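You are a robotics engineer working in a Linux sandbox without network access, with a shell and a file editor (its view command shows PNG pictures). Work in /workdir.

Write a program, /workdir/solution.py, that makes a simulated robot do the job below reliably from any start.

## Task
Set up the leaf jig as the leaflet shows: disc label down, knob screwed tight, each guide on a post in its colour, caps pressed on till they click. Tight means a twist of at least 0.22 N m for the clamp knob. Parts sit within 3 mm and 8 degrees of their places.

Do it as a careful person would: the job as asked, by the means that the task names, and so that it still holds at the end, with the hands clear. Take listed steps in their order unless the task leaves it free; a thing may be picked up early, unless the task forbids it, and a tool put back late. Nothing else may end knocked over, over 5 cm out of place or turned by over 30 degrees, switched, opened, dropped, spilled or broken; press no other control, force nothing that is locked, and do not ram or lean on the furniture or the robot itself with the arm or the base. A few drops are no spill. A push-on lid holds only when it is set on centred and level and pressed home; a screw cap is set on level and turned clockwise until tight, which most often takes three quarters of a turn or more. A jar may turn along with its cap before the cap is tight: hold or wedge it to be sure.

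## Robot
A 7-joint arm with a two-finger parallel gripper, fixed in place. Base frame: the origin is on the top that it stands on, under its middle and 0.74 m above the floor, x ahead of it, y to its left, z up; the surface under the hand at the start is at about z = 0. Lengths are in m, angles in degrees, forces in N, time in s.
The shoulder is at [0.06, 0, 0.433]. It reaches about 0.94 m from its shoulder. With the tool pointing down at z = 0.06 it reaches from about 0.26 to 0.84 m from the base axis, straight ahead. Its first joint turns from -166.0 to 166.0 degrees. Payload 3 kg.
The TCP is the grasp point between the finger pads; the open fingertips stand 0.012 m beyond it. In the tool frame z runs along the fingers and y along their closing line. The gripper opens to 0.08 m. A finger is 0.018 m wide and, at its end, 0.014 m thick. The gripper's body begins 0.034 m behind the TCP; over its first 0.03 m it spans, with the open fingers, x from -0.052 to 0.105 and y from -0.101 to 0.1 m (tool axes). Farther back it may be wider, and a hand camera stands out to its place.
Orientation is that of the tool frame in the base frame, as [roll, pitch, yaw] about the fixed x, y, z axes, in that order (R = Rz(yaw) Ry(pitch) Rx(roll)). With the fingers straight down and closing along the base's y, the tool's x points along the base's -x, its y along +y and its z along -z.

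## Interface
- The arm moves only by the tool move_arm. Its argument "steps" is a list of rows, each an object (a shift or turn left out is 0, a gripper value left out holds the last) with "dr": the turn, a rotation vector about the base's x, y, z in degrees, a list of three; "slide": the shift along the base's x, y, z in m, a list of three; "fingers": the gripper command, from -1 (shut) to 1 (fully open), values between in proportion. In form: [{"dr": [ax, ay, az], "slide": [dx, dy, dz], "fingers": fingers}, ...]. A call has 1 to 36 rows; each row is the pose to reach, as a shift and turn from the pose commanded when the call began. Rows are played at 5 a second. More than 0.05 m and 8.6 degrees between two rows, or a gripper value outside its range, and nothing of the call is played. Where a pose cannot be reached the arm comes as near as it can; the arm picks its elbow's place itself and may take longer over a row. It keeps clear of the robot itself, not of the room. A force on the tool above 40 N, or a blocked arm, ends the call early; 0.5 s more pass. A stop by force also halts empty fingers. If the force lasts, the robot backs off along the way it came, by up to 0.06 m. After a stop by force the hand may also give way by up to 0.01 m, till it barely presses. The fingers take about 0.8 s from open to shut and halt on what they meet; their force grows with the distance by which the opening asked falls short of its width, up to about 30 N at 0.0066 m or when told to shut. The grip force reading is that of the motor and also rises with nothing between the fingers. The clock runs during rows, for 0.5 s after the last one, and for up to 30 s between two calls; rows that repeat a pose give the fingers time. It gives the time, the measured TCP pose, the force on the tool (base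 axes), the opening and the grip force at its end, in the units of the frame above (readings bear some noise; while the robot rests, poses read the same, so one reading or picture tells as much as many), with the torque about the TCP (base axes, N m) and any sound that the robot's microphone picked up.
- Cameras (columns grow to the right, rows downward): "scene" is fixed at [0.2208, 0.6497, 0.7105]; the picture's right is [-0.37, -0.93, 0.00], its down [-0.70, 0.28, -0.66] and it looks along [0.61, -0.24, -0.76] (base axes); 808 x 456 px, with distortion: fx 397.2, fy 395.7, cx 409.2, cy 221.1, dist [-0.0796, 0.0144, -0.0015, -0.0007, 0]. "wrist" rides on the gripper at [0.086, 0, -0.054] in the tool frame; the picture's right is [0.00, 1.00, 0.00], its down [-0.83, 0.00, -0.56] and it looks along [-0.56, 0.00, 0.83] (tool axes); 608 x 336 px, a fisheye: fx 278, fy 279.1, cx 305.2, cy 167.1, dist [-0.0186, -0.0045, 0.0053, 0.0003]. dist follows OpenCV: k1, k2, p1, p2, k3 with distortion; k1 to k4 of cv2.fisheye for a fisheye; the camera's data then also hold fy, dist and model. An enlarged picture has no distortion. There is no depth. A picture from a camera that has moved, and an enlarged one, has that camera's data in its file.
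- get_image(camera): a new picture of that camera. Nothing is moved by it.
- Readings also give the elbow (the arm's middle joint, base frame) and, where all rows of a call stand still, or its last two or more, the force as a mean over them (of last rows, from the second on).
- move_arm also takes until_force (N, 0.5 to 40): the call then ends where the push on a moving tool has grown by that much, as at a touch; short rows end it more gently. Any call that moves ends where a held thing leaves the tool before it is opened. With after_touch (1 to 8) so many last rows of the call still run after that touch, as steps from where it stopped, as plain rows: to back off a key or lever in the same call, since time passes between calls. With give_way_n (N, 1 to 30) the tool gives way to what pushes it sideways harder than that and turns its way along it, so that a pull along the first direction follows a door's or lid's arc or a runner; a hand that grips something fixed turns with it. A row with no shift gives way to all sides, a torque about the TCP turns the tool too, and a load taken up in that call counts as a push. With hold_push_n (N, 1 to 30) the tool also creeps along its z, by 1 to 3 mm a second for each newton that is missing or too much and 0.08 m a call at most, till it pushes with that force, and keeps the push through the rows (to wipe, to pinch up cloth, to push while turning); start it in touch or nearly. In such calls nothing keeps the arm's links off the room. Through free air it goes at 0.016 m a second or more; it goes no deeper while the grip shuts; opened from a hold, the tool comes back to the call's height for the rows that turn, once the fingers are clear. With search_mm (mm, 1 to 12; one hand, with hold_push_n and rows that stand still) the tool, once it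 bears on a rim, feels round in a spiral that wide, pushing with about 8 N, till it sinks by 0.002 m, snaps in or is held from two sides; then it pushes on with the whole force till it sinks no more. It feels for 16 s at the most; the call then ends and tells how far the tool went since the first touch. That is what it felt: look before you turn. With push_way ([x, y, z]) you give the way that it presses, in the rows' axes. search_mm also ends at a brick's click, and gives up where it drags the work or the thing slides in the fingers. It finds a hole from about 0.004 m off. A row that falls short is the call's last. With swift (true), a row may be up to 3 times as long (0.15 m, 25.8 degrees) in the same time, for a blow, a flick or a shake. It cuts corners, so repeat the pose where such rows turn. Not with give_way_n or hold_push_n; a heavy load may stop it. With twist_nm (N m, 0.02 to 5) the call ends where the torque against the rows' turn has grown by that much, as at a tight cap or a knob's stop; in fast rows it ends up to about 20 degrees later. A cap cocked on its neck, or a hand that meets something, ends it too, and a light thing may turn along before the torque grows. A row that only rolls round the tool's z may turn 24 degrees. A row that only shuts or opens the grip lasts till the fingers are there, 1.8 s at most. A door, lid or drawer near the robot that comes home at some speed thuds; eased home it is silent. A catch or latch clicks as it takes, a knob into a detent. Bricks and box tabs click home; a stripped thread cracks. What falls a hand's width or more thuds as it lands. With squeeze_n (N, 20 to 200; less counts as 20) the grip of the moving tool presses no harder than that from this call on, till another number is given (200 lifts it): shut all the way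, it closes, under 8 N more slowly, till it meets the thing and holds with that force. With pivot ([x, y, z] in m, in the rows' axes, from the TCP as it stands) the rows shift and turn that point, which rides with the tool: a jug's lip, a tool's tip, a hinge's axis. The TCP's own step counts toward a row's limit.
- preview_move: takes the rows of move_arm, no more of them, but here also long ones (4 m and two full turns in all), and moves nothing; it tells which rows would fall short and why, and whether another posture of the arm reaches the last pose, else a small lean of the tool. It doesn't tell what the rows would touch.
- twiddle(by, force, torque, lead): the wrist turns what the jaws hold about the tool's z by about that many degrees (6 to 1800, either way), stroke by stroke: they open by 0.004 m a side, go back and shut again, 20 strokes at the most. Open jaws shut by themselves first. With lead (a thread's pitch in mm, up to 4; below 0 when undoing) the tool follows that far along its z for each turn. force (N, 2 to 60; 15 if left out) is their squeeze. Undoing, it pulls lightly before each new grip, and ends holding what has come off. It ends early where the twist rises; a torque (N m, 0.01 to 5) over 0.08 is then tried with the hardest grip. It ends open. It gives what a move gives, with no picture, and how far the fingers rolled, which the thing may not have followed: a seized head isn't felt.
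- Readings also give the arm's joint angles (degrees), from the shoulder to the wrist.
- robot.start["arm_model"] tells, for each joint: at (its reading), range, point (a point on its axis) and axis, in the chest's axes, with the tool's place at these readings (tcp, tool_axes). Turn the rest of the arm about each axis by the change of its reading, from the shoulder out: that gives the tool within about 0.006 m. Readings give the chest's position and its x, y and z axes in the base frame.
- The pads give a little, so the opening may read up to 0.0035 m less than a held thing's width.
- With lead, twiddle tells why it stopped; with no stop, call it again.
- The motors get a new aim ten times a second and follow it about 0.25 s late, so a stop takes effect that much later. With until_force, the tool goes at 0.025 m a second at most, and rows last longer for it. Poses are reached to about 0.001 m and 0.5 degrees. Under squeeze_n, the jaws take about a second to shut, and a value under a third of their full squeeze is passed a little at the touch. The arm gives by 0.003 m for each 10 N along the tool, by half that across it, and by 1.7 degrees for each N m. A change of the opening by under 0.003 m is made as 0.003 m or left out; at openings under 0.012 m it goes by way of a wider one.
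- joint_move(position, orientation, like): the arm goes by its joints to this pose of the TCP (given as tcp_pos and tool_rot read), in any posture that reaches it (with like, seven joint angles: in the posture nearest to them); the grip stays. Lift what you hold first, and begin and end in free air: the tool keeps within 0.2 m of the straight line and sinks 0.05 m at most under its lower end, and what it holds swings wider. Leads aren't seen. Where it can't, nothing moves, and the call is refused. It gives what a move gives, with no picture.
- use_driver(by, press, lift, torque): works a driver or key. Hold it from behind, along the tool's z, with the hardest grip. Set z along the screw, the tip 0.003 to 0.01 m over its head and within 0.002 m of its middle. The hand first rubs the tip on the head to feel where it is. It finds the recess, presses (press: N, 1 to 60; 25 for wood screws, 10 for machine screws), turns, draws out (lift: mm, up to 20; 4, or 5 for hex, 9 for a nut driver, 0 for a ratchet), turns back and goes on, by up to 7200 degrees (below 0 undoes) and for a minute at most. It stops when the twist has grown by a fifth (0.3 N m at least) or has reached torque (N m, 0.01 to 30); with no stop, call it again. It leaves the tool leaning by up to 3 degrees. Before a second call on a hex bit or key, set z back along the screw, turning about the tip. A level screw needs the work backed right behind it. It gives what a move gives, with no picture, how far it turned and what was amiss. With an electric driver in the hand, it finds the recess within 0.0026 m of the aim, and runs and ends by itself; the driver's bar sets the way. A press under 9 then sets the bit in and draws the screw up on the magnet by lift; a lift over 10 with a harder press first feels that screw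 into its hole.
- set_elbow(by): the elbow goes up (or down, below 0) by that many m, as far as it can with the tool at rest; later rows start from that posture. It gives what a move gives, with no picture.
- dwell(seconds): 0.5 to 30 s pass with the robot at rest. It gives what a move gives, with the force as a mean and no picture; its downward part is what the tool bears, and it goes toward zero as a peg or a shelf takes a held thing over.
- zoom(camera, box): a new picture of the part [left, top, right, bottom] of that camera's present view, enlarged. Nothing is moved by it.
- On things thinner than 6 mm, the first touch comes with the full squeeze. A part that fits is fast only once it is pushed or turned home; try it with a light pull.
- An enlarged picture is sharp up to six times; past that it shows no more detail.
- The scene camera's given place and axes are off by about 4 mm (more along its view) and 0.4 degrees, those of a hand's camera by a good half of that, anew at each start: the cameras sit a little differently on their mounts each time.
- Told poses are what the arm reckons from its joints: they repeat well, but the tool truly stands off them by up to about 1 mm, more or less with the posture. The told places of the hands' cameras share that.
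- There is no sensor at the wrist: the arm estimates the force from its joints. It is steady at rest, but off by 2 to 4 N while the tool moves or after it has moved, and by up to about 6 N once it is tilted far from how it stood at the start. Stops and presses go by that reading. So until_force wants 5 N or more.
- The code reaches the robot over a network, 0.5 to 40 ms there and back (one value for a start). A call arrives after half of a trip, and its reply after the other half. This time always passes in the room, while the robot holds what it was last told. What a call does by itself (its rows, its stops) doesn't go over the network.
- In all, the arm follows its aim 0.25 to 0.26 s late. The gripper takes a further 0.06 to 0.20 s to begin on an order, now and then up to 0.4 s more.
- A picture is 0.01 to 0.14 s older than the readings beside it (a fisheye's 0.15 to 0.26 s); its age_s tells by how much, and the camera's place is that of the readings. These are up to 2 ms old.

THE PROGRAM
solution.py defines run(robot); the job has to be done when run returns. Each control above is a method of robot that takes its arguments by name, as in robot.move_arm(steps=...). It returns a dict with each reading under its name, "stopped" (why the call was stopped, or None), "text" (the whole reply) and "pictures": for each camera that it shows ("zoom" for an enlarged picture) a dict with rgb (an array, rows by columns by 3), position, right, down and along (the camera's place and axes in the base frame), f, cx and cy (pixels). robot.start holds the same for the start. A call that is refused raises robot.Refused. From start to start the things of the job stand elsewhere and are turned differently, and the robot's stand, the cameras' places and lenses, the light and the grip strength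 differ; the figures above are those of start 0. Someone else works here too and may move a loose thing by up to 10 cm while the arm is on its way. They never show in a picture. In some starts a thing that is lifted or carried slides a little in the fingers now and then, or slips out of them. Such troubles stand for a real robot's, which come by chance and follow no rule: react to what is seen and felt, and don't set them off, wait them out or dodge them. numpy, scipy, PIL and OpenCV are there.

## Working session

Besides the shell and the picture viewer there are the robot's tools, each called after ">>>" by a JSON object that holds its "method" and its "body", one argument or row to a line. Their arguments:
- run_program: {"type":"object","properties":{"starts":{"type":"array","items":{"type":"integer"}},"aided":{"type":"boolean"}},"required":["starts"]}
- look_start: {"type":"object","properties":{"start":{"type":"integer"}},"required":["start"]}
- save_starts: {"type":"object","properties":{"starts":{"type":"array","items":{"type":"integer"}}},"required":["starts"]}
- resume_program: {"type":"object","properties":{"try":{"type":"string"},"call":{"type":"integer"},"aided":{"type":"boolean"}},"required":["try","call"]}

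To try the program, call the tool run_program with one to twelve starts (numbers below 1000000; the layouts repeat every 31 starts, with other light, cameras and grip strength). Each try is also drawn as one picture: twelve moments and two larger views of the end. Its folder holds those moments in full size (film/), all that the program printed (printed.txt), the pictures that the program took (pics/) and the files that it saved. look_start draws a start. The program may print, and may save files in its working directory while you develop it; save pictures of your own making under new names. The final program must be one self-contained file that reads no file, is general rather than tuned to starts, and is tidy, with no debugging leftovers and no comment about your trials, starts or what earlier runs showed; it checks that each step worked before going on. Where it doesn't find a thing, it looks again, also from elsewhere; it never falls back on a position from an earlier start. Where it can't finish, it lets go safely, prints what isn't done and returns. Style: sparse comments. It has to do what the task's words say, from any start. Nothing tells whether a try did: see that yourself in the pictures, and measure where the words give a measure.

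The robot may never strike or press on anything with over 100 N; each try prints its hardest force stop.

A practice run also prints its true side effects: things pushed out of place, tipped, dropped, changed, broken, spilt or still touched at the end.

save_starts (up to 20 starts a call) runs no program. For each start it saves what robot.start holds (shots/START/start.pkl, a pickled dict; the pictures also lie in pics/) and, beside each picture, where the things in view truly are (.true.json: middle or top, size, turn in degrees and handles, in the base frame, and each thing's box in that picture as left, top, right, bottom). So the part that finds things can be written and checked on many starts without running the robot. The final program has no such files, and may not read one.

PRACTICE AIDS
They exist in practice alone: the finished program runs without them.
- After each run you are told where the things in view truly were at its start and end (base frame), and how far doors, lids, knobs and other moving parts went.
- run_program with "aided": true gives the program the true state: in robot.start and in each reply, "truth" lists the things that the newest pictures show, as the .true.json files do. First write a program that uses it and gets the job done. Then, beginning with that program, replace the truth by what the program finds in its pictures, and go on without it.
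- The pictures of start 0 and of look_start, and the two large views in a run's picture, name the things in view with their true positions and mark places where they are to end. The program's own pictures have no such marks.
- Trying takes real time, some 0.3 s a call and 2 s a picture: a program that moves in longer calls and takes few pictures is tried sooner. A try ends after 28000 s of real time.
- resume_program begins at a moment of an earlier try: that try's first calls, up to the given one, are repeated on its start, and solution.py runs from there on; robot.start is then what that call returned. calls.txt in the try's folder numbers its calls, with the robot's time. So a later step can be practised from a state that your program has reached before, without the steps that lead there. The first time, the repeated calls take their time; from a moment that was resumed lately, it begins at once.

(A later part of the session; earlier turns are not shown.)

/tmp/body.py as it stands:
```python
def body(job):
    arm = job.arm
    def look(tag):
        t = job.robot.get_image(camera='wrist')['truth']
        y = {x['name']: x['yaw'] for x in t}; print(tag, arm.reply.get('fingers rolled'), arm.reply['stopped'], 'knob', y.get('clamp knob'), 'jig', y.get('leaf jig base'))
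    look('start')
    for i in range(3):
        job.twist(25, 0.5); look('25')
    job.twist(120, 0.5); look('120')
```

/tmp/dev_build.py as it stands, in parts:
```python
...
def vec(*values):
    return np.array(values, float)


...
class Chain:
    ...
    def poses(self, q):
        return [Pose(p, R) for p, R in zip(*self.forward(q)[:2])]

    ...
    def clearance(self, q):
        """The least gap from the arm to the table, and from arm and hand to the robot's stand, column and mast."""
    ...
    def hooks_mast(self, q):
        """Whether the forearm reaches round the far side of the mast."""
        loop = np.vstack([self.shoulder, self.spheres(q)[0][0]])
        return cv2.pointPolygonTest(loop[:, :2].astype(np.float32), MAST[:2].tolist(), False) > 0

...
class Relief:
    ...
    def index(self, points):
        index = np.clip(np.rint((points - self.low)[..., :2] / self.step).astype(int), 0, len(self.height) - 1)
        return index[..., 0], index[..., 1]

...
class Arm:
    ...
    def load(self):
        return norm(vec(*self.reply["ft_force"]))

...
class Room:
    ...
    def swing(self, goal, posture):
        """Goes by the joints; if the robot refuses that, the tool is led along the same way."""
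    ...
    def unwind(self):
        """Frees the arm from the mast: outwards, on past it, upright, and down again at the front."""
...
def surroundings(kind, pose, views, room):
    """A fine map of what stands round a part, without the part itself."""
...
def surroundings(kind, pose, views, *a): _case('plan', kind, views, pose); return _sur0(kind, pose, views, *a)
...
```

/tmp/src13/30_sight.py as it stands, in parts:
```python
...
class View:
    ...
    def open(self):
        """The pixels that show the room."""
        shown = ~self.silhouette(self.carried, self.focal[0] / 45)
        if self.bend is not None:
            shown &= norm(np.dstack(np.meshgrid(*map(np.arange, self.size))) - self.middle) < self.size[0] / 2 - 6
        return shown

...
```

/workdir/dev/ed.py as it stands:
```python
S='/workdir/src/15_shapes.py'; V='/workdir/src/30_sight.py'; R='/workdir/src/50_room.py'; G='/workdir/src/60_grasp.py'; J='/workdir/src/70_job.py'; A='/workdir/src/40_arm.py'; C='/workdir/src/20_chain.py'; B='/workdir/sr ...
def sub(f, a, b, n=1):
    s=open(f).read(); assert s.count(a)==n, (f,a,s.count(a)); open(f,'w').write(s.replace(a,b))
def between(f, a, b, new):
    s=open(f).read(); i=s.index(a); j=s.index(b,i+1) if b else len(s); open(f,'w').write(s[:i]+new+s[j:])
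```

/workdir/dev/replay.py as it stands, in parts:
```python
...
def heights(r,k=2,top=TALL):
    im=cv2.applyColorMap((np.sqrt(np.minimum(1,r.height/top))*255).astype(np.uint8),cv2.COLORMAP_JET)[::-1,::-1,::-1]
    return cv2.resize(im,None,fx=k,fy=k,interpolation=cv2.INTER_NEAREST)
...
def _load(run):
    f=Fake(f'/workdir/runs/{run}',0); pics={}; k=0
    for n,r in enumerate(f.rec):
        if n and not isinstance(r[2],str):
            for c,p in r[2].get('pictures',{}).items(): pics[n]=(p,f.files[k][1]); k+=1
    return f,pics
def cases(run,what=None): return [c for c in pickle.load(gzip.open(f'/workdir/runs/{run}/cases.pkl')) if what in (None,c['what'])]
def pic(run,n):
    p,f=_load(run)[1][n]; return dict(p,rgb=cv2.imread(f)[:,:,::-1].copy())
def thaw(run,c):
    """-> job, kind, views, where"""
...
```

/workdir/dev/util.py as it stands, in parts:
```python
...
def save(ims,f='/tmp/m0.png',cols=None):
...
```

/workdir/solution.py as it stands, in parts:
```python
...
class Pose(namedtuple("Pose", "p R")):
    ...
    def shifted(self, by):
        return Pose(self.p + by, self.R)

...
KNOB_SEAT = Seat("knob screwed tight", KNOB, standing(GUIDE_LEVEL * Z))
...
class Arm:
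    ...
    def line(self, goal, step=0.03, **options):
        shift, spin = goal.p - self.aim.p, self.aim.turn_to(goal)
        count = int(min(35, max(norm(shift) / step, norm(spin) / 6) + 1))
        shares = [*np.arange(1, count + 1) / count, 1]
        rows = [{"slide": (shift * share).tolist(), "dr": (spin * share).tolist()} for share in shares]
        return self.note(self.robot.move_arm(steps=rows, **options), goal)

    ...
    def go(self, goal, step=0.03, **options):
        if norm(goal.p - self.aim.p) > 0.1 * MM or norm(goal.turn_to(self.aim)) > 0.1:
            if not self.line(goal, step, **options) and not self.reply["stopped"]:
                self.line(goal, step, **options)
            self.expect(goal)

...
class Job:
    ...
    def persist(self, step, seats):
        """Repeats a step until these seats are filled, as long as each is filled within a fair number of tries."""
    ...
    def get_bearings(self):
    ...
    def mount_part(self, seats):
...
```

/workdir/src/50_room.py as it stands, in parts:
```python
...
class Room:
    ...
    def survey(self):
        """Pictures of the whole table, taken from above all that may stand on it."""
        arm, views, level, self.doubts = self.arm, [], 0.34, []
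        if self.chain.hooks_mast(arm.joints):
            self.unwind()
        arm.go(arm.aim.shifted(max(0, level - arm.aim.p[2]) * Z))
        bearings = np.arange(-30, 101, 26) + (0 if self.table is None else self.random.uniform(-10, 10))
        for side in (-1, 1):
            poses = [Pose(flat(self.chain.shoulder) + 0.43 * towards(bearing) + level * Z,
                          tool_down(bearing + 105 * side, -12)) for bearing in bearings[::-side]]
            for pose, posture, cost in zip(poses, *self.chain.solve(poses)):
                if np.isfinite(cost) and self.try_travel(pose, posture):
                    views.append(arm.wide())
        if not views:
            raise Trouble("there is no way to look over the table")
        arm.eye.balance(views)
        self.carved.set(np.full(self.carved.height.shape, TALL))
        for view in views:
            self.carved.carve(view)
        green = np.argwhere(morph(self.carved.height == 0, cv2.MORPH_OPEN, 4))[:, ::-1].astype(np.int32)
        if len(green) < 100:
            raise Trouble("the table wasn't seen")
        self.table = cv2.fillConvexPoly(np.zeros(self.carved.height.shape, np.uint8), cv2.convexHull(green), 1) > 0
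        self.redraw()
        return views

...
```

```bash
cd /workdir/dev; cat > e1.py <<'E'
exec(open('ed.py').read())
sub(R,'''        if self.chain.hooks_mast(arm.joints):
            self.unwind()
''','''        if self.chain.hooks_mast(arm.joints):
            self.unwind()
        elif self.table is None and self.chain.clearance(arm.joints)[0] < 0.03:
            off_mast = arm.joints - vec(20, 0, 0, 0, 0, 0, 0)
            self.swing(self.chain.poses(off_mast)[0], off_mast)
''')
E
python3 e1.py; cat mkresume.py; cat trace.py | head -120; ls ../runs/040_start211 ../runs/040_start211/film; cat ../runs/040_start211/printed.txt; ls ../runs/040_start211/pics | tail -30
```

```text
"""mkresume.py RUN body.py : solution.py = sources + trace + a Job rebuilt from the run's first case + body(job)"""
import sys,pickle,gzip,base64,glob,numpy as np
run,body=sys.argv[1:3]; n=int(sys.argv[3]) if len(sys.argv)>3 else 0
start=pickle.load(open(f'/workdir/runs/{run}/replies.pkl','rb'))[0]
cs=pickle.load(gzip.open(f'/workdir/runs/{run}/cases.pkl')); c=([x for x in cs if x['n']<=n] or cs or [None])[-1 if n else 0]
blob=base64.b64encode(gzip.compress(pickle.dumps((start,c)))).decode()
src=''.join(open(f).read() for f in sorted(glob.glob('/workdir/src/*.py')))
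src+=f'''
import pickle as _pk, gzip as _gz, base64 as _b64
def run(robot):
    start, c = _pk.loads(_gz.decompress(_b64.b64decode("{blob}")))
    start['pictures']['wrist']['rgb'] = np.zeros((336, 608, 3), np.uint8)
    robot.start = start
    job = Job(robot); job.arm.note(robot.dwell(seconds=0.5)); r = job.room; P = lambda p: p and Pose(*p); eye = job.arm.eye
    if c:
        S = {{x.name: x for x in [DISC_SEAT, KNOB_SEAT, *GUIDE_SEATS, *CAP_SEATS]}}
        eye.mount, eye.cast = P(c['mount']), c['cast']
        r.jig, r.rack, r.leaflet = P(c['jig']), P(c['rack']), P(c['leaflet']); r.seated = [S[x] for x in c['seated']]
        r.carved.set(c['carved'] / 500); r.table = np.unpackbits(c['table'])[:r.carved.height.size].reshape(r.carved.height.shape) > 0; r.redraw()
    body(job)
'''+open(body).read()+open('/workdir/dev/trace.py').read()
open('/workdir/solution.py','w').write(src)


# ======== DEV TRACE
import time as _time, pickle as _pickle, traceback as _tb, functools as _ft
np.set_printoptions(suppress=True, precision=1, linewidth=200)
_log = []; _rec = []; _S = dict(n=0, truth=None, depth=0, fits=[])
def _say(*a): _log.append(f"{_S['n']:4d} " + ' ' * _S['depth'] + ' '.join(str(x) for x in a))
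def _f(x):
    if isinstance(x, Fit): return f"Fit({_f(x.pose)} s={x.score:.2f} sup={x.support:.0f})"
    if isinstance(x, Pose): return f'<{x.p / MM} tilt {angle(x.R[:, 2], Z):.1f}@{heading(x.R[:, 2]):.0f} x@{heading(x.R[:, 0]):.1f}>'
    if isinstance(x, (Kind, Seat)): return x.name
    if isinstance(x, Grasp): return f'Grasp({_f(x.pose)} open {x.opening / MM:.0f} inhand {_f(x.in_hand)} cost {x.cost:.2f})'
    if isinstance(x, Drag): return f'Drag({_f(x.pose)} by {x.shift / MM} cost {x.cost:.2f})'
    if isinstance(x, View): return 'V'
    if isinstance(x, np.ndarray): return str(x / MM) if x.shape == (3,) else str(x.round()) if x.size < 9 else 'arr'
    if isinstance(x, (list, tuple)): return '[' + ','.join(_f(y) for y in x) + ']' if len(x) < 5 and not (x and isinstance(x[0], Solid)) else f'[{len(x)}]'
    if isinstance(x, float): return f'{x:.4f}'
    return str(x) if isinstance(x, (int, str, bool, type(None))) else type(x).__name__
def _wrap(owner, name, quiet=False):
    fn = owner[name] if isinstance(owner, dict) else getattr(owner, name)
    @_ft.wraps(fn)
    def w(*a, **k):
        if not quiet: _say('>', name, *[_f(x) for x in a[1:]])
        _S['depth'] += 1; t = _time.process_time()
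        try: r = fn(*a, **k)
        except Exception as e:
            _S['depth'] -= 1; _say('!', name, repr(e)[:300]); raise
        _S['depth'] -= 1
        if r is not None: _say('=', name, _f(r), f'{_time.process_time() - t:.1f}s')
        if name == 'recognise' and r is not None and _S['truth']:
            c = r @ ((corners(a[0].shape).max(0) + corners(a[0].shape).min(0)) / 2)
            t = min(_S['truth'], key=lambda t: norm(vec(*t['centre']) - c)); _say('  truth', t['name'], (c - t['centre']) / MM, t.get('tilt'))
        if name == 'find_jig': _say('  jig', _f(a[0].jig), 'mount', a[0].arm.eye.mount.p / MM)
        if name == 'find_leaflet': _say('  leaflet', _f(a[0].leaflet))
        if name == 'check_hold': _say('  held', _f(a[0].arm.held.pose))
        return r
    if isinstance(owner, dict): owner[name] = w
    else: setattr(owner, name, w)
for _n, _v in list(vars(Job).items()):
    if callable(_v) and not _n.startswith('_') and _n not in ('open_seats', 'persist', 'work', 'mount_part', 'mount_disc'): _wrap(Job, _n)
for _n in ('find_jig', 'find_leaflet', 'find_disc', 'survey'): _wrap(Room, _n)
for _n in ('follow_jig', 'best_lead', 'hunches', 'fit_rack'): _wrap(Room, _n, True)
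for _n in ('recognise', 'plan_grasps', 'plan_drags'): _wrap(globals(), _n, True)
_fit0 = fit
def fit(shape, pose, views, *a, **k):
    r = _fit0(shape, pose, views, *a, **k)
    if _tb.extract_stack(limit=2)[0].name not in ('recognise', '<listcomp>'):
        _say('  fit', _f(r), 'moved', (r.pose.p - pose.p) / MM, pose.turn_to(r.pose)); _S['fits'].append((_S['n'], shape, r.pose, views)) if 'REPLAY' in globals() else 0
    return r
_cases = []
_vi = View.__init__
def _vinit(self, *a):
    _vi(self, *a); self._n = _S['n']; arm = _S.get('job') and _S['job'].arm
    self._w = arm.width if arm else 0.08; self._held = (arm.held.kind.name, tuple(arm.held.pose)) if arm and arm.held else None
View.__init__ = _vinit
_ji = Job.__init__
def _jinit(self, robot): _ji(self, robot); _S['job'] = self
Job.__init__ = _jinit
def _case(what, kind, views, where):
    job = _S['job']; r = job.room; T = lambda p: p and tuple(p)
    _cases.append(dict(what=what, n=_S['n'], kind=kind.name, where=tuple(where) if isinstance(where, Pose) else where, truth=_S['truth'],
        views=[(v._n, tuple(v.hand), v._w, v._held) for v in views], mount=tuple(job.arm.eye.mount), cast=job.arm.eye.cast, joints=job.arm.joints,
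        jig=T(r.jig), rack=T(r.rack), leaflet=T(r.leaflet), seated=[x.name for x in r.seated], table=np.packbits(r.table), aim=tuple(job.arm.aim),
        carved=(r.carved.height * 500).round().astype(np.uint8)))
_rec0, _sur0 = recognise, surroundings
def recognise(kind, views, near, *a): _case('recognise', kind, views, near); return _rec0(kind, views, near, *a)
def surroundings(kind, pose, views, *a): _case('plan', kind, views, pose); return _sur0(kind, pose, views, *a)
class _Robot:
    def __init__(s, robot): s.r = robot; s.start = robot.start; s.Refused = robot.Refused
    def __getattr__(s, name):
        def call(**k):
            _S['n'] += 1
            try: r = getattr(s.r, name)(**k)
            except s.r.Refused as e:
                _rec.append((name, k, str(e))); _say('REFUSED', name, e); raise
            _rec.append((name, k, {a: ({c: {x: y for x, y in p.items() if x != 'rgb'} for c, p in b.items()} if a == 'pictures' else b) for a, b in r.items()}))
            if r.get('truth'): _S['truth'] = r['truth']
            if name in ('move_arm', 'joint_move', 'twiddle'):
                ex = {a: b for a, b in r.items() if a in ('heard', 'fingers rolled', 'the tool went since the first touch') or 'reach' in a}
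                o = {a: b for a, b in k.items() if a not in ('steps', 'position', 'orientation', 'like', 'push_way')}
                _say('.', name, o or '', vec(*r['tcp_pos']) / MM, 'F', vec(*r['ft_force']), 'w', r['width'], r['gripper_force'], 'q', np.round(r['joint angles']).astype(int) if name == 'joint_move' else '', (r['stopped'] or '')[:110], ex or '')
            if name == 'preview_move' and r.get('would fall short'): _say('preview', r['text'])
            return r
        return call
_back0 = Job.back_off
def _back(self):
    _S['troubles'] = _S.get('troubles', 0) + 1
    if _S['troubles'] > _MAXT: raise SystemError('dev abort')
    return _back0(self)
Job.back_off = _back
_MAXT = 12
_run0 = run
def run(robot):
    t = _time.time(); c = _time.process_time()
    _rec.append({a: ({c: {x: y for x, y in p.items() if x != 'rgb'} for c, p in b.items()} if a == 'pictures' else b) for a, b in robot.start.items()})
    try: _run0(_Robot(robot))
    except Exception:
        _say(_tb.format_exc()); print(_tb.format_exc()[-(30 if _S.get('troubles', 0) > _MAXT else 700):])
        if 'REPLAY' in globals(): raise
    finally:
        print(f"calls {_S['n']} wall {_time.time() - t:.0f} cpu {_time.process_time() - c:.0f}")
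        if 'REPLAY' not in globals():
            open('trace.txt', 'w').write('\n'.join(_log) + '\n'); _pickle.dump(_rec, open('replies.pkl', 'wb'))
            import gzip; _pickle.dump(_cases, gzip.open('cases.pkl', 'wb'))
../runs/040_start211:
calls.txt
film
film.png
pics
printed.txt
solution.py

../runs/040_start211/film:
00_0s.png
01_24s.png
02_52s.png
03_84s.png
04_106s.png
05_134s.png
06_169s.png
07_214s.png
08_267s.png
09_370s.png
10_472s.png
11_568s.png
Trying again: the arm didn't get there (stopped in row 6: the held thing left the tool; the commanded pose is now the measured one)
Trying again: there is no clear way to the knob
Trying again: there is no clear way to the knob
Trying again: the arm didn't get there (it fell short)
Trying again: there is no clear way to the knob
Trying again: there is no clear way to the knob
Trying again: the arm didn't get there (it fell short)
Trying again: there is no clear way to the knob
Trying again: there is no clear way to the knob
Trying again: the arm didn't get there (it fell short)
Trying again: there is no clear way to the knob
Trying again: there is no clear way to the knob
Trying again: the arm didn't get there (it fell short)
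Trying again: there is no clear way to the knob
Stopped: too many tries failed
Not done: knob screwed tight; red guide on red post 1; blue guide on blue post 1; red guide on red post 2; blue guide on blue post 2; cap on red post 1; cap on blue post 1; cap on red post 2; cap on blue post 2
341_zoom.json
341_zoom.png
346_wrist.json
346_wrist.png
348_zoom.json
348_zoom.png
353_wrist.json
353_wrist.png
355_zoom.json
355_zoom.png
360_wrist.json
360_wrist.png
362_zoom.json
362_zoom.png
366_wrist.json
366_wrist.png
368_zoom.json
368_zoom.png
377_wrist.json
377_wrist.png
379_zoom.json
379_zoom.png
383_wrist.json
383_wrist.png
385_zoom.json
385_zoom.png
389_wrist.json
389_wrist.png
391_zoom.json
391_zoom.png
```

```bash
cd /workdir/dev; cat > body_k.py <<'E'
def body(job):
    job.get_bearings()
    try:
        job.persist(lambda: job.mount_part([KNOB_SEAT]), [KNOB_SEAT]); print('knob done')
    except job.faults as e: print('stopped', e)
E
python3 mkresume.py 041_start211 body_k.py; sed -i 's/^_MAXT = 12/_MAXT = 4/' ../solution.py; sed -n 155,200p ../runs/040_start211/calls.txt | tr '\n' ';'; ls ../runs/040_start211/pics | grep png | sed -n 35,60p | tr '\n' ' '
```

```text
155 204.1 s dwell;156 204.1 s get_image;157 205.4 s dwell;158 205.5 s zoom;159 208.2 s joint_move;160 210.9 s joint_move;161 213.7 s joint_move;162 214.7 s dwell;163 214.7 s get_image;164 216.1 s dwell;165 216.1 s zoom;166 218.6 s joint_move;167 220.7 s joint_move;168 221.7 s dwell;169 221.8 s get_image;170 223.1 s dwell;171 223.1 s zoom;172 225.9 s joint_move;173 228.7 s joint_move;174 229.7 s dwell;175 229.8 s get_image;176 231.1 s dwell;177 231.2 s zoom;178 233.6 s joint_move;179 236.1 s joint_move;180 237.1 s dwell;181 237.1 s get_image;182 238.4 s dwell;183 238.5 s zoom;184 253.1 s dwell;185 255.9 s joint_move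;186 258.4 s joint_move;187 259.4 s dwell;188 259.4 s get_image;189 260.8 s dwell;190 260.8 s zoom;191 263.6 s joint_move;192 266.3 s joint_move;193 267.3 s dwell;194 267.4 s get_image;195 268.7 s dwell;196 268.8 s zoom;197 271.2 s joint_move;198 273.6 s joint_move;199 274.7 s dwell;200 274.7 s get_image;143_zoom.png 148_wrist.png 150_zoom.png 157_wrist.png 159_zoom.png 165_zoom.png 177_wrist.png 179_zoom.png 184_wrist.png 186_zoom.png 192_wrist.png 194_zoom.png 198_wrist.png 200_zoom.png 205_wrist.png 207_zoom.png 211_wrist.png 214_zoom.png 220_wrist.png 222_zoom.png 227_wrist.png 229_zoom.png 233_wrist.png 235_zoom.png 244_wrist.png 246_zoom.png 
```

View /workdir/runs/040_start211/film/11_568s.png

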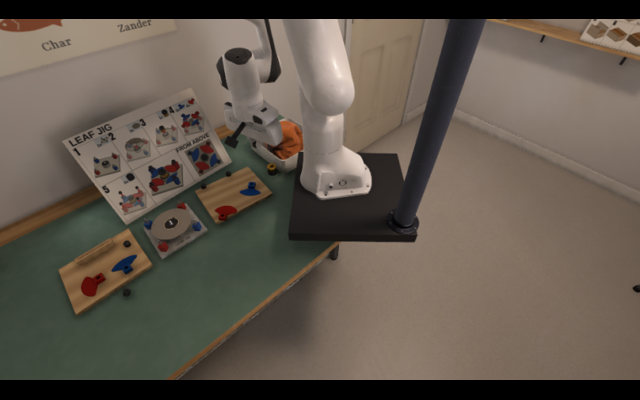

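>>> {"method": "resume_program", "body": {
  "try": "040_start211",
  "call": 183,
  "aided": true
}}

```text
start 211: the program ran to its end; ended at 242 s after 3 calls; force stops 0; side effects: none; picture: runs/043_start211/film.png
truly, at the start (base frame, m): leaf jig base middle [0.52, 0.145, 0.029], turned -135.0 degrees; recordable disc middle [0.722, 0.247, 0.071], turned 47.0 degrees; red arc guide middle [0.679, 0.342, 0.019], turned -134.0 degrees; blue arc guide middle [0.612, 0.282, 0.019], turned 137.0 degrees; red arc guide middle [0.374, 0.079, 0.019], turned 88.0 degrees; blue arc guide middle [0.31, -0.027, 0.019], turned -93.0 degrees; black post cap middle [0.574, 0.36, 0.01], turned 34.0 degrees; black post cap middle [0.641, 0.213, 0.019], turned -133.0 degrees; black post cap middle [0.481, -0.036, 0.019], turned 53.0 degrees; black post cap middle [0.407, -0.101, 0.019], turned 120.0 degrees; clamp knob middle [0.336, -0.128, 0.029], turned 107.0 degrees; leaf jig leaflet middle [0.628, -0.09, 0.133], turned -131.0 degrees; jig knob board middle [0.37, -0.016, 0.006], turned -140.0 degrees; jig disc board middle [0.676, 0.288, 0.016], turned -133.0 degrees
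truly, at the end (base frame, m): leaf jig base middle [0.52, 0.145, 0.029], turned -135.0 degrees; recordable disc middle [0.52, 0.145, 0.037], turned 45.0 degrees; red arc guide middle [0.679, 0.342, 0.019], turned -134.0 degrees; blue arc guide middle [0.612, 0.282, 0.019], turned 137.0 degrees; red arc guide middle [0.374, 0.079, 0.019], turned 88.0 degrees; blue arc guide middle [0.31, -0.027, 0.019], turned -93.0 degrees; black post cap middle [0.574, 0.36, 0.01], turned 34.0 degrees; black post cap middle [0.641, 0.213, 0.019], turned -133.0 degrees; black post cap middle [0.481, -0.036, 0.019], turned 53.0 degrees; black post cap middle [0.407, -0.101, 0.019], turned 120.0 degrees; clamp knob middle [0.25, -0.131, 0.017], turned 121.0 degrees; jig knob board middle [0.37, -0.016, 0.006], turned -140.0 degrees; orange club t-shirt middle [0.214, -0.265, 0.039], its own corners (two of the hem, then the upper outer ends) [[0.135, -0.208, 0.006], [0.186, -0.283, 0.006], [0.221, -0.362, 0.005], [0.246, -0.182, 0.005]], the middle of its top edge [0.31, -0.309, 0.015], 21% lying open; shirt basket middle [0.212, -0.269, 0.033], turned -135.0 degrees; leaf jig leaflet middle [0.628, -0.09, 0.133], turned -131.0 degrees
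~~^^
  File "solution.py", line 1920, in w
    try: r = fn(*a, **k)
             ~~^^^^^^^^^
  File "solution.py", line 1455, in get_bearings
    views = room.survey()
  File "solution.py", line 1920, in w
    try: r = fn(*a, **k)
             ~~^^^^^^^^^
  File "solution.py", line 1127, in survey
    arm.go(arm.aim.shifted(max(0, level - arm.aim.p[2]) * Z))
    ~~~~~~^^^^^^^^^^^^^^^^^^^^^^^^^^^^^^^^^^^^^^^^^^^^^^^^^^^
  File "solution.py", line 883, in go
    self.expect(goal)
    ~~~~~~~~~~~^^^^^^
  File "solution.py", line 877, in expect
    raise Trouble(f"the arm didn't get there ({self.reply['stopped'] or 'it fell short'})")
<run_path>.Trouble: the arm didn't get there (it fell short)

calls 3 wall 2 cpu 0
```

```bash
cd /workdir/dev; cat ../runs/043_start211/trace.txt | head -8; python3 - <<'E'
import pickle
r=pickle.load(open('/workdir/runs/043_start211/replies.pkl','rb'))
for x in r[1:]: print(x[0],x[1],x[2]['text'])
E
```

```text
   1 > get_bearings
   1  > survey
   2   . move_arm  [277.3 -84.6 266.8] F [0.6 0.3 1.6] w 0.0 21.2 q   {'out of reach, approached as far as the arm can': 'row 4 (row 4: joint 5, 6 at its end (1 is at the shoulder); short by 0.017 m and 0.0 degrees)'}
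   3   . move_arm  [277.3 -84.6 266.7] F [0.6 0.3 1.7] w 0.0 21.0 q   {'out of reach, approached as far as the arm can': 'row 1 (row 1: joint 5, 6 at its end (1 is at the shoulder); short by 0.024 m and 0.0 degrees)'}
   3  ! survey Trouble("the arm didn't get there (it fell short)")
   3 ! get_bearings Trouble("the arm didn't get there (it fell short)")
   3 Traceback (most recent call last):
  File "solution.py", line 1991, in run
dwell {'seconds': 0.5} t: 239.5
tcp_pos: [0.2774, -0.0839, 0.1688]
tool_rot: [-179.9, -0.1, 57.2]
ft_force: [0.8, 1.0, 1.3]
mean force: [0.83, 0.9, 1.45]
wrist_torque: [-0.24, -0.13, -0.08]
width: 0.0
gripper_force: 20.7
joint angles: [12.8, 13.6, -45.3, 157.5, -142.6, -16.2, -125.2]
elbow: [0.2001, -0.0279, 0.727]
chest position: [-0.0001, 0.0, 0.4331]
chest axes: [[1.0, 0.0, 0.0], [0.0, 1.0, 0.0], [0.0, 0.0, 1.0]]
move_arm {'steps': [{'slide': [0.0, 0.0, 0.028533333333333334], 'dr': [0.0, 0.0, 0.0]}, {'slide': [0.0, 0.0, 0.05706666666666667], 'dr': [0.0, 0.0, 0.0]}, {'slide': [0.0, 0.0, 0.08560000000000001], 'dr': [0.0, 0.0, 0.0]}, {'slide': [0.0, 0.0, 0.11413333333333334], 'dr': [0.0, 0.0, 0.0]}, {'slide': [0.0, 0.0, 0.1426666666666667], 'dr': [0.0, 0.0, 0.0]}, {'slide': [0.0, 0.0, 0.17120000000000002], 'dr': [0.0, 0.0, 0.0]}, {'slide': [0.0, 0.0, 0.17120000000000002], 'dr': [0.0, 0.0, 0.0]}]} t: 241.5
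tcp_pos: [0.2773, -0.0846, 0.2668]
tool_rot: [179.9, -0.1, 57.3]
ft_force: [0.6, 0.3, 1.6]
wrist_torque: [-0.21, -0.25, -0.13]
width: 0.0
gripper_force: 21.2
joint angles: [100.9, 11.2, -128.4, 155.1, -163.6, -32.9, -99.1]
elbow: [0.1209, 0.023, 0.7531]
out of reach, approached as far as the arm can: row 4 (row 4: joint 5, 6 at its end (1 is at the shoulder); short by 0.017 m and 0.0 degrees)
joints allow a turn about the tool's z of: [220.0, -110.0]
chest position: [-0.0001, 0.0, 0.4331]
chest axes: [[1.0, 0.0, 0.0], [0.0, 1.0, 0.0], [0.0, 0.0, 1.0]]
move_arm {'steps': [{'slide': [3.333333333332966e-05, 0.00023333333333333076, 0.024400000000000012], 'dr': [0.03606491437333757, 0.056069189199436445, -0.03321694426264922]}, {'slide': [6.666666666665932e-05, 0.0004666666666666615, 0.048800000000000024], 'dr': [0.07212982874667515, 0.11213837839887289, -0.06643388852529844]}, {'slide': [9.999999999998899e-05, 0.0006999999999999923, 0.07320000000000004], 'dr': [0.10819474312001273, 0.16820756759830935, -0.09965083278794766]}, {'slide': [9.999999999998899e-05, 0.0006999999999999923, 0.07320000000000004], 'dr': [0.10819474312001273, 0.16820756759830935, -0.09965083278794766]}]} t: 242.2
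tcp_pos: [0.2773, -0.0846, 0.2667]
tool_rot: [180.0, -0.1, 57.3]
ft_force: [0.6, 0.3, 1.7]
wrist_torque: [-0.22, -0.24, -0.12]
width: 0.0
gripper_force: 21.0
joint angles: [100.7, 11.1, -128.2, 155.0, -163.7, -32.9, -99.0]
elbow: [0.1222, 0.023, 0.7529]
out of reach, approached as far as the arm can: row 1 (row 1: joint 5, 6 at its end (1 is at the shoulder); short by 0.024 m and 0.0 degrees)
joints allow a turn about the tool's z of: [220.0, -110.0]
chest position: [-0.0001, 0.0, 0.4331]
chest axes: [[1.0, 0.0, 0.0], [0.0, 1.0, 0.0], [0.0, 0.0, 1.0]]
```

```bash
cd /workdir/dev; cat > e1.py <<'E'
exec(open('ed.py').read())
sub(R,'''        arm.go(arm.aim.shifted(max(0, level - arm.aim.p[2]) * Z))
''','''        arm.line(arm.aim.shifted(max(0, level - arm.aim.p[2]) * Z))
''')
E
python3 e1.py; python3 mkresume.py 041_start211 body_k.py; sed -i 's/^_MAXT = 12/_MAXT = 1/' ../solution.py
```

```text
(no output)
```

>>> {"method": "resume_program", "body": {
  "try": "040_start211",
  "call": 183,
  "aided": true
}}

```text
start 211: the program ran to its end; ended at 343 s after 76 calls; force stops 0; side effects: none; picture: runs/044_start211/film.png
truly, at the start (base frame, m): leaf jig base middle [0.52, 0.145, 0.029], turned -135.0 degrees; recordable disc middle [0.722, 0.247, 0.071], turned 47.0 degrees; red arc guide middle [0.679, 0.342, 0.019], turned -134.0 degrees; blue arc guide middle [0.612, 0.282, 0.019], turned 137.0 degrees; red arc guide middle [0.374, 0.079, 0.019], turned 88.0 degrees; blue arc guide middle [0.31, -0.027, 0.019], turned -93.0 degrees; black post cap middle [0.574, 0.36, 0.01], turned 34.0 degrees; black post cap middle [0.641, 0.213, 0.019], turned -133.0 degrees; black post cap middle [0.481, -0.036, 0.019], turned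 53.0 degrees; black post cap middle [0.407, -0.101, 0.019], turned 120.0 degrees; clamp knob middle [0.336, -0.128, 0.029], turned 107.0 degrees; leaf jig leaflet middle [0.628, -0.09, 0.133], turned -131.0 degrees; jig knob board middle [0.37, -0.016, 0.006], turned -140.0 degrees; jig disc board middle [0.676, 0.288, 0.016], turned -133.0 degrees
truly, at the end (base frame, m): leaf jig base middle [0.52, 0.145, 0.029], turned -135.0 degrees; recordable disc middle [0.52, 0.145, 0.037], turned 45.0 degrees; red arc guide middle [0.679, 0.342, 0.019], turned -134.0 degrees; blue arc guide middle [0.612, 0.282, 0.019], turned 137.0 degrees; red arc guide middle [0.374, 0.079, 0.019], turned 88.0 degrees; blue arc guide middle [0.31, -0.027, 0.019], turned -93.0 degrees; black post cap middle [0.574, 0.36, 0.01], turned 34.0 degrees; black post cap middle [0.641, 0.213, 0.019], turned -133.0 degrees; black post cap middle [0.481, -0.036, 0.019], turned 53.0 degrees; black post cap middle [0.407, -0.101, 0.019], turned 120.0 degrees; clamp knob middle [0.25, -0.131, 0.017], turned 121.0 degrees; jig knob board middle [0.37, -0.016, 0.006], turned -140.0 degrees; orange club t-shirt middle [0.214, -0.265, 0.039], its own corners (two of the hem, then the upper outer ends) [[0.135, -0.208, 0.006], [0.186, -0.283, 0.006], [0.221, -0.362, 0.005], [0.246, -0.182, 0.005]], the middle of its top edge [0.31, -0.309, 0.015], 21% lying open; shirt basket middle [0.212, -0.269, 0.033], turned -135.0 degrees; leaf jig leaflet middle [0.628, -0.09, 0.133], turned -131.0 degrees
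Trying again: there is no clear way to the knob
Trying again: there is no clear way to the knob
^^^^^^
SystemError: dev abort

calls 76 wall 97 cpu 34
```

```bash
cd /workdir/dev; grep -v "joint_move" ../runs/044_start211/trace.txt | head -40 | cut -c1-200; sed -n 60,120p replay.py; ls ../runs/044_start211/pics | tail -12
```

```text
   1 > get_bearings
   1  > survey
   2   . move_arm  [277.5 -84.2 266.2] F [0.2 0.  0.7] w 0.0 20.8 q   {'out of reach, approached as far as the arm can': 'row 4 (row 4: joint 5, 6 at its end (1 is at the shoulder); short by 0.017 m a
  40  = survey [12] 2.7s
  40  > find_leaflet [12]
  40     fit Fit(<[628.7 -91.1  -0. ] tilt 0.0@-77 x@139.4> s=0.56 sup=24) moved [ 8.5  0.8 -0. ] [ 0.   0.  -0.6]
  40    leaflet <[628.7 -91.1  -0. ] tilt 0.0@-77 x@139.4>
  40 = get_bearings [12] 5.9s
  40 > pick knob
  40  > find knob
  40   = best_lead [ 249.  -132.2   17. ] 0.0s
  40   > examine knob [ 249.  -132.2   17. ]
  56   = examine [[V,V,V],[ 247.3 -133.2   17. ]] 1.1s
  56      fit Fit(<[ 250.3 -130.9   34.6] tilt 179.1@41 x@-126.0> s=0.91 sup=391) moved [ 0.5 -0.6  2.6] [ 0.5 -0.7  3.6]
  56      fit Fit(<[ 252.6 -125.8  -13.1] tilt 19.4@-136 x@-23.6> s=0.16 sup=-563) moved [  3.7   3.2 -10.4] [ 15.2 -12.2 -14.8]
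  56      fit Fit(<[ 234.4 -135.8   16.7] tilt 91.1@24 x@-72.5> s=0.12 sup=-717) moved [-1.8  3.8 -1. ] [ 2.8  2.5 -4. ]
  56      fit Fit(<[ 265.2 -125.3   25.7] tilt 92.1@-146 x@123.3> s=0.12 sup=-737) moved [-1.3  1.4  8.4] [-24.6 -14.6  14.7]
  56      fit Fit(<[ 254.1 -148.4    7.8] tilt 90.7@123 x@33.7> s=0.14 sup=-697) moved [-4.6 -5.3 -6. ] [  7.7 -12.7  -1.9]
  56      fit Fit(<[ 240.  -119.    18.3] tilt 90.2@-55 x@35.2> s=0.18 sup=-626) moved [-0.4 -2.3  3.8] [ 5.6 -7.6  0.5]
  56      fit Fit(<[ 259.6 -122.2   20. ] tilt 86.5@-135 x@135.6> s=0.19 sup=-637) moved [-3.1  0.2  8.4] [11.2 14.1  9.5]
  56   = recognise <[ 250.3 -130.9   34.6] tilt 179.1@41 x@-126.0> 1.3s
  56     truth clamp knob [0.5 0.2 1.1] 180
  56  = find [<[ 250.3 -130.9   34.6] tilt 179.1@41 x@-126.0>,[V,V,V]] 2.4s
  56  > plan knob <[ 250.3 -130.9   34.6] tilt 179.1@41 x@-126.0> [V,V,V]
  56   = plan_grasps [] 0.6s
  56   = plan_drags [] 11.5s
  56  ! plan Trouble('there is no clear way to the knob')
  56 ! pick Trouble('there is no clear way to the knob')
  56 > back_off
  57 > pick knob
  57  > find knob
  57   = best_lead [ 247.3 -133.2   17. ] 0.0s
  57   > examine knob [ 247.3 -133.2   17. ]
  76   = examine [[V,V,V],[ 248.6 -132.    17. ]] 1.0s
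  76      fit Fit(<[ 250.2 -130.8   34.5] tilt 179.2@72 x@98.2> s=0.91 sup=404) moved [ 0.5 -0.1  1.3] [ 0.8 -0.3  4.2]
  76      fit Fit(<[ 235.8 -123.    -7.2] tilt 26.2@-44 x@67.3> s=0.13 sup=-587) moved [-12.5   6.5  -5.1] [17.6 19.4 -2.8]
  76      fit Fit(<[ 234.3 -125.3   16.5] tilt 90.9@-20 x@71.5> s=0.19 sup=-607) moved [-0.1 -1.5  1. ] [-11.4   5.9   7.1]
  76      fit Fit(<[ 261.4 -137.3   20.9] tilt 82.2@157 x@-114.6> s=0.11 sup=-796) moved [-1.2  0.8  0.4] [6.3 5.7 3.2]
  76      fit Fit(<[ 259.3 -144.5   16.7] tilt 88.9@136 x@45.5> s=0.14 sup=-728) moved [-3.4 -5.3  2.9] [  2.9  -1.  -10.6]
  76      fit Fit(<[ 252.6 -128.8    3.2] tilt 8.6@-133 x@35.9> s=0.15 sup=-568) moved [2.7 5.9 2.1] [ 21.2  -2.8 -11.6]
        if a<=n<=b:
            for v in views:
                im=draw(v,[(shape,pose)]); im=cv2.resize(im,(w,w*im.shape[0]//im.shape[1]),interpolation=cv2.INTER_AREA); cv2.putText(im,str(n),(3,14),0,.5,(255,255,0)); ims.append(im)
    save(ims[:cols*3],cols=min(cols,len(ims)))
def tail(n=20,pat=''): print('\n'.join(l[:230] for l in [l for l in _log if pat in l][-n:]))

import gzip
KINDS={k.name:k for k in [*LOOSE_KINDS,DISC]}; SEATS={x.name:x for x in [DISC_SEAT,KNOB_SEAT,*GUIDE_SEATS,*CAP_SEATS]}
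@lru_cache(2)
def _load(run):
    f=Fake(f'/workdir/runs/{run}',0); pics={}; k=0
    for n,r in enumerate(f.rec):
        if n and not isinstance(r[2],str):
            for c,p in r[2].get('pictures',{}).items(): pics[n]=(p,f.files[k][1]); k+=1
    return f,pics
def cases(run,what=None): return [c for c in pickle.load(gzip.open(f'/workdir/runs/{run}/cases.pkl')) if what in (None,c['what'])]
def pic(run,n):
    p,f=_load(run)[1][n]; return dict(p,rgb=cv2.imread(f)[:,:,::-1].copy())
def thaw(run,c):
    """-> job, kind, views, where"""
    if isinstance(c,int): c=[x for x in cases(run) if x['n']>=c][0]
    job=Job(_load(run)[0]); r=job.room; P=lambda p: p and Pose(*p); eye=job.arm.eye
    eye.mount,eye.cast=P(c['mount']),c['cast']; job.arm.joints=c['joints']; job.arm.aim=job.arm.pose=P(c['aim'])
    r.jig,r.rack,r.leaflet=P(c['jig']),P(c['rack']),P(c['leaflet']); r.seated=[SEATS[x] for x in c['seated']]
    r.carved.set(c['carved']/500); r.table=np.unpackbits(c['table'])[:r.carved.height.size].reshape(r.carved.height.shape)>0; r.redraw()
    views=[]
    for n,hand,w,held in c['views']:
        hand=P(hand); views.append(View(pic(run,n),eye,hand,[(hand_shape(round(w/MM)),hand)]+([(KINDS[held[0]].shape,hand@P(held[1]))] if held else [])))
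    _S['truth']=c['truth']
    return job,KINDS[c['kind']],views,(P(c['where']) if isinstance(c['where'],tuple) else c['where'])
283_wrist.json
283_wrist.png
285_zoom.json
285_zoom.png
289_wrist.json
289_wrist.png
292_zoom.json
292_zoom.png
296_wrist.json
296_wrist.png
298_zoom.json
298_zoom.png
```

```bash
cd /workdir/dev; cat > k1.py <<'E'
exec(open('replay.py').read())
run='044_start211'
print(sorted(os.listdir('/workdir/runs/'+run+'/pics'))[:4], len(_load(run)[0].files))
c=cases(run,'plan')[0]
job,kind,views,pose=thaw(run,c)
local=surroundings(kind,pose,views,job.room)
i,j=job.room.relief.index(pose.p)
h=heights(job.room.relief,2)
ims=[cv2.resize(h,(480,480),interpolation=cv2.INTER_NEAREST),cv2.resize(heights(local,4),(480,480),interpolation=cv2.INTER_NEAREST),cv2.resize(pic(run,c['views'][0][0]-2)['rgb'],(608,336))]
ims[2]=cv2.resize(ims[2][:,136:472],(480,480))
save(ims,cols=3)
np.set_printoptions(linewidth=250)
print((job.room.relief.height[i-24:i+25:2,j-24:j+25:2]*1000).astype(int)[::-1,::-1])
print([ (g.middle,g.across,g.width) for g in kind.grips], kind.depths, kind.spots)
E
python3 k1.py
```

```text
[ WARN:0@0.210] global loadsave.cpp:275 findDecoder imread_('/workdir/runs/044_start211/pics/000_zoom.png'): can't open/read file: check file path/integrity
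Traceback (most recent call last):
  File "/workdir/dev/k1.py", line 3, in <module>
    print(sorted(os.listdir('/workdir/runs/'+run+'/pics'))[:4], len(_load(run)[0].files))
                                                                    ~~~~~^^^^^
  File "<string>", line 70, in _load
  File "<string>", line 12, in __init__
  File "<string>", line 17, in fill
TypeError: 'NoneType' object is not subscriptable
```

```bash
cd /workdir/dev; ls ../runs/044_start211/pics | grep png | tr '\n' ' '; python3 - <<'E'
import pickle
r=pickle.load(open('/workdir/runs/044_start211/replies.pkl','rb'))
print([n for n,x in enumerate(r) if n and not isinstance(x[2],str) and x[2].get('pictures')])
E
```

```text
216_zoom.png 222_wrist.png 225_wrist.png 229_wrist.png 232_wrist.png 235_wrist.png 238_wrist.png 243_wrist.png 246_wrist.png 249_wrist.png 252_wrist.png 255_wrist.png 259_wrist.png 262_wrist.png 264_zoom.png 269_wrist.png 271_zoom.png 274_wrist.png 276_zoom.png 283_wrist.png 285_zoom.png 289_wrist.png 292_zoom.png 296_wrist.png 298_zoom.png [6, 9, 12, 15, 18, 21, 25, 28, 31, 34, 37, 40, 43, 45, 49, 51, 54, 56, 62, 64, 68, 70, 74, 76]
```

```bash
cd /workdir/dev; mv ../runs/044_start211/pics/216_zoom.png ../runs/044_start211/pics/000_zoom.png; cp ../runs/041_start211/replies.pkl /tmp/r211.pkl; cp ../runs/041_start211/pics/000_*.png ../runs/044_start211/pics/; python3 - <<'E'
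import pickle
r=pickle.load(open('/workdir/runs/044_start211/replies.pkl','rb'))
r[0]=pickle.load(open('/tmp/r211.pkl','rb'))[0]
pickle.dump(r,open('/workdir/runs/044_start211/replies.pkl','wb'))
E
python3 k1.py
```

```text
['000_scene.png', '000_wrist.png', '000_zoom.png', '216_zoom.json'] 24
[[ 12  12  12  12  12  12  12  12  12  12  12  12  12   0   0   0   0   0   0   0   0   0   0   0   0]
 [ 12  12  12  12  12  12  12  12  12  12  12  12  12  12   0   0   0   0   0   0   0   0   0   0   0]
 [ 12  12  12  12  12  12  12  12  12  12  12  12  12  12  12   0   0   0   0   0   0   0   0   0   0]
 [ 20  24  12  12  12  12  12  12  12  12  12  12  12  12   0   0   0   0   0   0   0   0   0   0   0]
 [ 32  24  12  12  12  12  12  12  12  12  12  12  12   0   0   0   0   0   0   0   0   0   0   0 110]
 [ 32  32  24  12  12  12  12  12  12  12  12  12   0   0   0   0   0   0   0   0   0   0   0 110 110]
 [ 32  38  46  46  38  12  12  12  12  12   0   0   0   0   0   0   0   0   0   0   0   0 110 110 110]
 [ 32  38  38  38  38  12  12  12  12   0   0   0   0   0   0   0   0   0   0   0   0 130 130 110 130]
 [ 24  32  12  12  12  12  12  12   0   0   0   0   0   0   0   0   0   0   0   0 130 130 130 130 130]
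 [ 20  20  12  12  12  12  12   0   0   0   0   0   0   0   0   0   0   0   0 130 130 130 130 130 130]
 [ 12  12  12  12  12  12   0   0   0   0   0   0   0   0   0   0   0   0 130 130 130 130 130 130 130]
 [ 12  12  12  12   0   0   0   0   0   0   0   0  56  56   0   0   0 130 130 130 130 130 130 130 130]
 [ 12  12  12   0   0   0   0   0   0   0   0  56  56  64   0   0 130 130 130 130 130 130 130 130 130]
 [ 12  12   0   0   0   0   0   0   0   0   0  38  46  56 110 130 130 130 130 130 130 130 130 130 130]
 [  0   0   0   0   0   0   0   0   0   0   0   0  32  56 110 130 130 130 130 130 130 130 130 130 130]
 [  0   0   0   0   0   0   0   0   0   0   0   0  12  92 110 130 130 130 130 130 130 130 130 130 130]
 [  0   0   0   0   0   0   0   0   0   0   0   0  56  92 110 110 130 130 130 130 130 130 130 130 130]
 [  0   0   0   0   0   0   0   0   0   0   0   0  56  92  92 110 110 130 130 130 130 130 130 130 130]
 [  0   0   0   0   0   0   0   0   0   0   0   0  56  78  92  92 110 110 130 130 130 130 130 130 130]
 [  0   0   0   0   0   0   0   0   0   0   0   0  38  56  78  92  92 110 110 130 130 130 130 130 130]
 [  0   0   0   0   0   0   0   0   0   0   0   0   0  38  56  78  92  92 110 110 130 130 130 130 130]
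 [  0   0   0   0   0   0   0   0   0   0   0   0   0   4  38  56  78  92  92 110 110 130 130 130 130]
 [100 100 100 100 100 100 100 100 100 100 100 100 100   0   0   0   0  78  92  92 110 110 110 130 130]
 [100 100 100 100 100 100 100 100 100 100 100 100 100   0   0   0   0   0  78  92  92 110 110 130 130]
 [100 100 100 100 100 100 100 100 100 100 100 100 100   0   0   0   0   0  64  78  92  92 110 110 130]]
[(array([0., 0., 0.]), array([1., 0., 0.]), 0.035), (array([0., 0., 0.]), array([1. , 0.2, 0. ]), 0.035), (array([0., 0., 0.]), array([0.9, 0.3, 0. ]), 0.035), (array([0., 0., 0.]), array([0.9, 0.5, 0. ]), 0.035), (array([0., 0., 0.]), array([0.8, 0.6, 0. ]), 0.035), (array([0., 0., 0.]), array([0.6, 0.8, 0. ]), 0.035), (array([0., 0., 0.]), array([0.5, 0.9, 0. ]), 0.035), (array([0., 0., 0.]), array([0.3, 0.9, 0. ]), 0.035), (array([0., 0., 0.]), array([0.2, 1. , 0. ]), 0.035), (array([0., 0., 0.]), array([0., 1., 0.]), 0.035), (array([0., 0., 0.]), array([-0.2,  1. ,  0. ]), 0.035), (array([0., 0., 0.]), array([-0.3,  0.9,  0. ]), 0.035), (array([0., 0., 0.]), array([-0.5,  0.9,  0. ]), 0.035), (array([0., 0., 0.]), array([-0.6,  0.8,  0. ]), 0.035), (array([0., 0., 0.]), array([-0.8,  0.6,  0. ]), 0.035), (array([0., 0., 0.]), array([-0.9,  0.5,  0. ]), 0.035), (array([0., 0., 0.]), array([-0.9,  0.3,  0. ]), 0.035), (array([0., 0., 0.]), array([-1. ,  0.2,  0. ]), 0.035), (array([0., 0., 0.]), array([-1.,  0.,  0.]), 0.035), (array([0., 0., 0.]), array([-1. , -0.2,  0. ]), 0.035), (array([0., 0., 0.]), array([-0.9, -0.3,  0. ]), 0.035), (array([0., 0., 0.]), array([-0.9, -0.5,  0. ]), 0.035), (array([0., 0., 0.]), array([-0.8, -0.6,  0. ]), 0.035), (array([0., 0., 0.]), array([-0.6, -0.8,  0. ]), 0.035), (array([0., 0., 0.]), array([-0.5, -0.9,  0. ]), 0.035), (array([0.,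 0., 0.]), array([-0.3, -0.9,  0. ]), 0.035), (array([0., 0., 0.]), array([-0.2, -1. ,  0. ]), 0.035), (array([0., 0., 0.]), array([-0., -1.,  0.]), 0.035), (array([0., 0., 0.]), array([ 0.2, -1. ,  0. ]), 0.035), (array([0., 0., 0.]), array([ 0.3, -0.9,  0. ]), 0.035), (array([0., 0., 0.]), array([ 0.5, -0.9,  0. ]), 0.035), (array([0., 0., 0.]), array([ 0.6, -0.8,  0. ]), 0.035), (array([0., 0., 0.]), array([ 0.8, -0.6,  0. ]), 0.035), (array([0., 0., 0.]), array([ 0.9, -0.5,  0. ]), 0.035), (array([0., 0., 0.]), array([ 0.9, -0.3,  0. ]), 0.035), (array([0., 0., 0.]), array([ 1. , -0.2,  0. ]), 0.035)] {2.5: 0, 5: 0.1, 7.5: 0.2} [[ 0.  0.  0.]
 [ 0.  0.  0.]
 [-0.  0.  0.]
 [-0. -0.  0.]]
```

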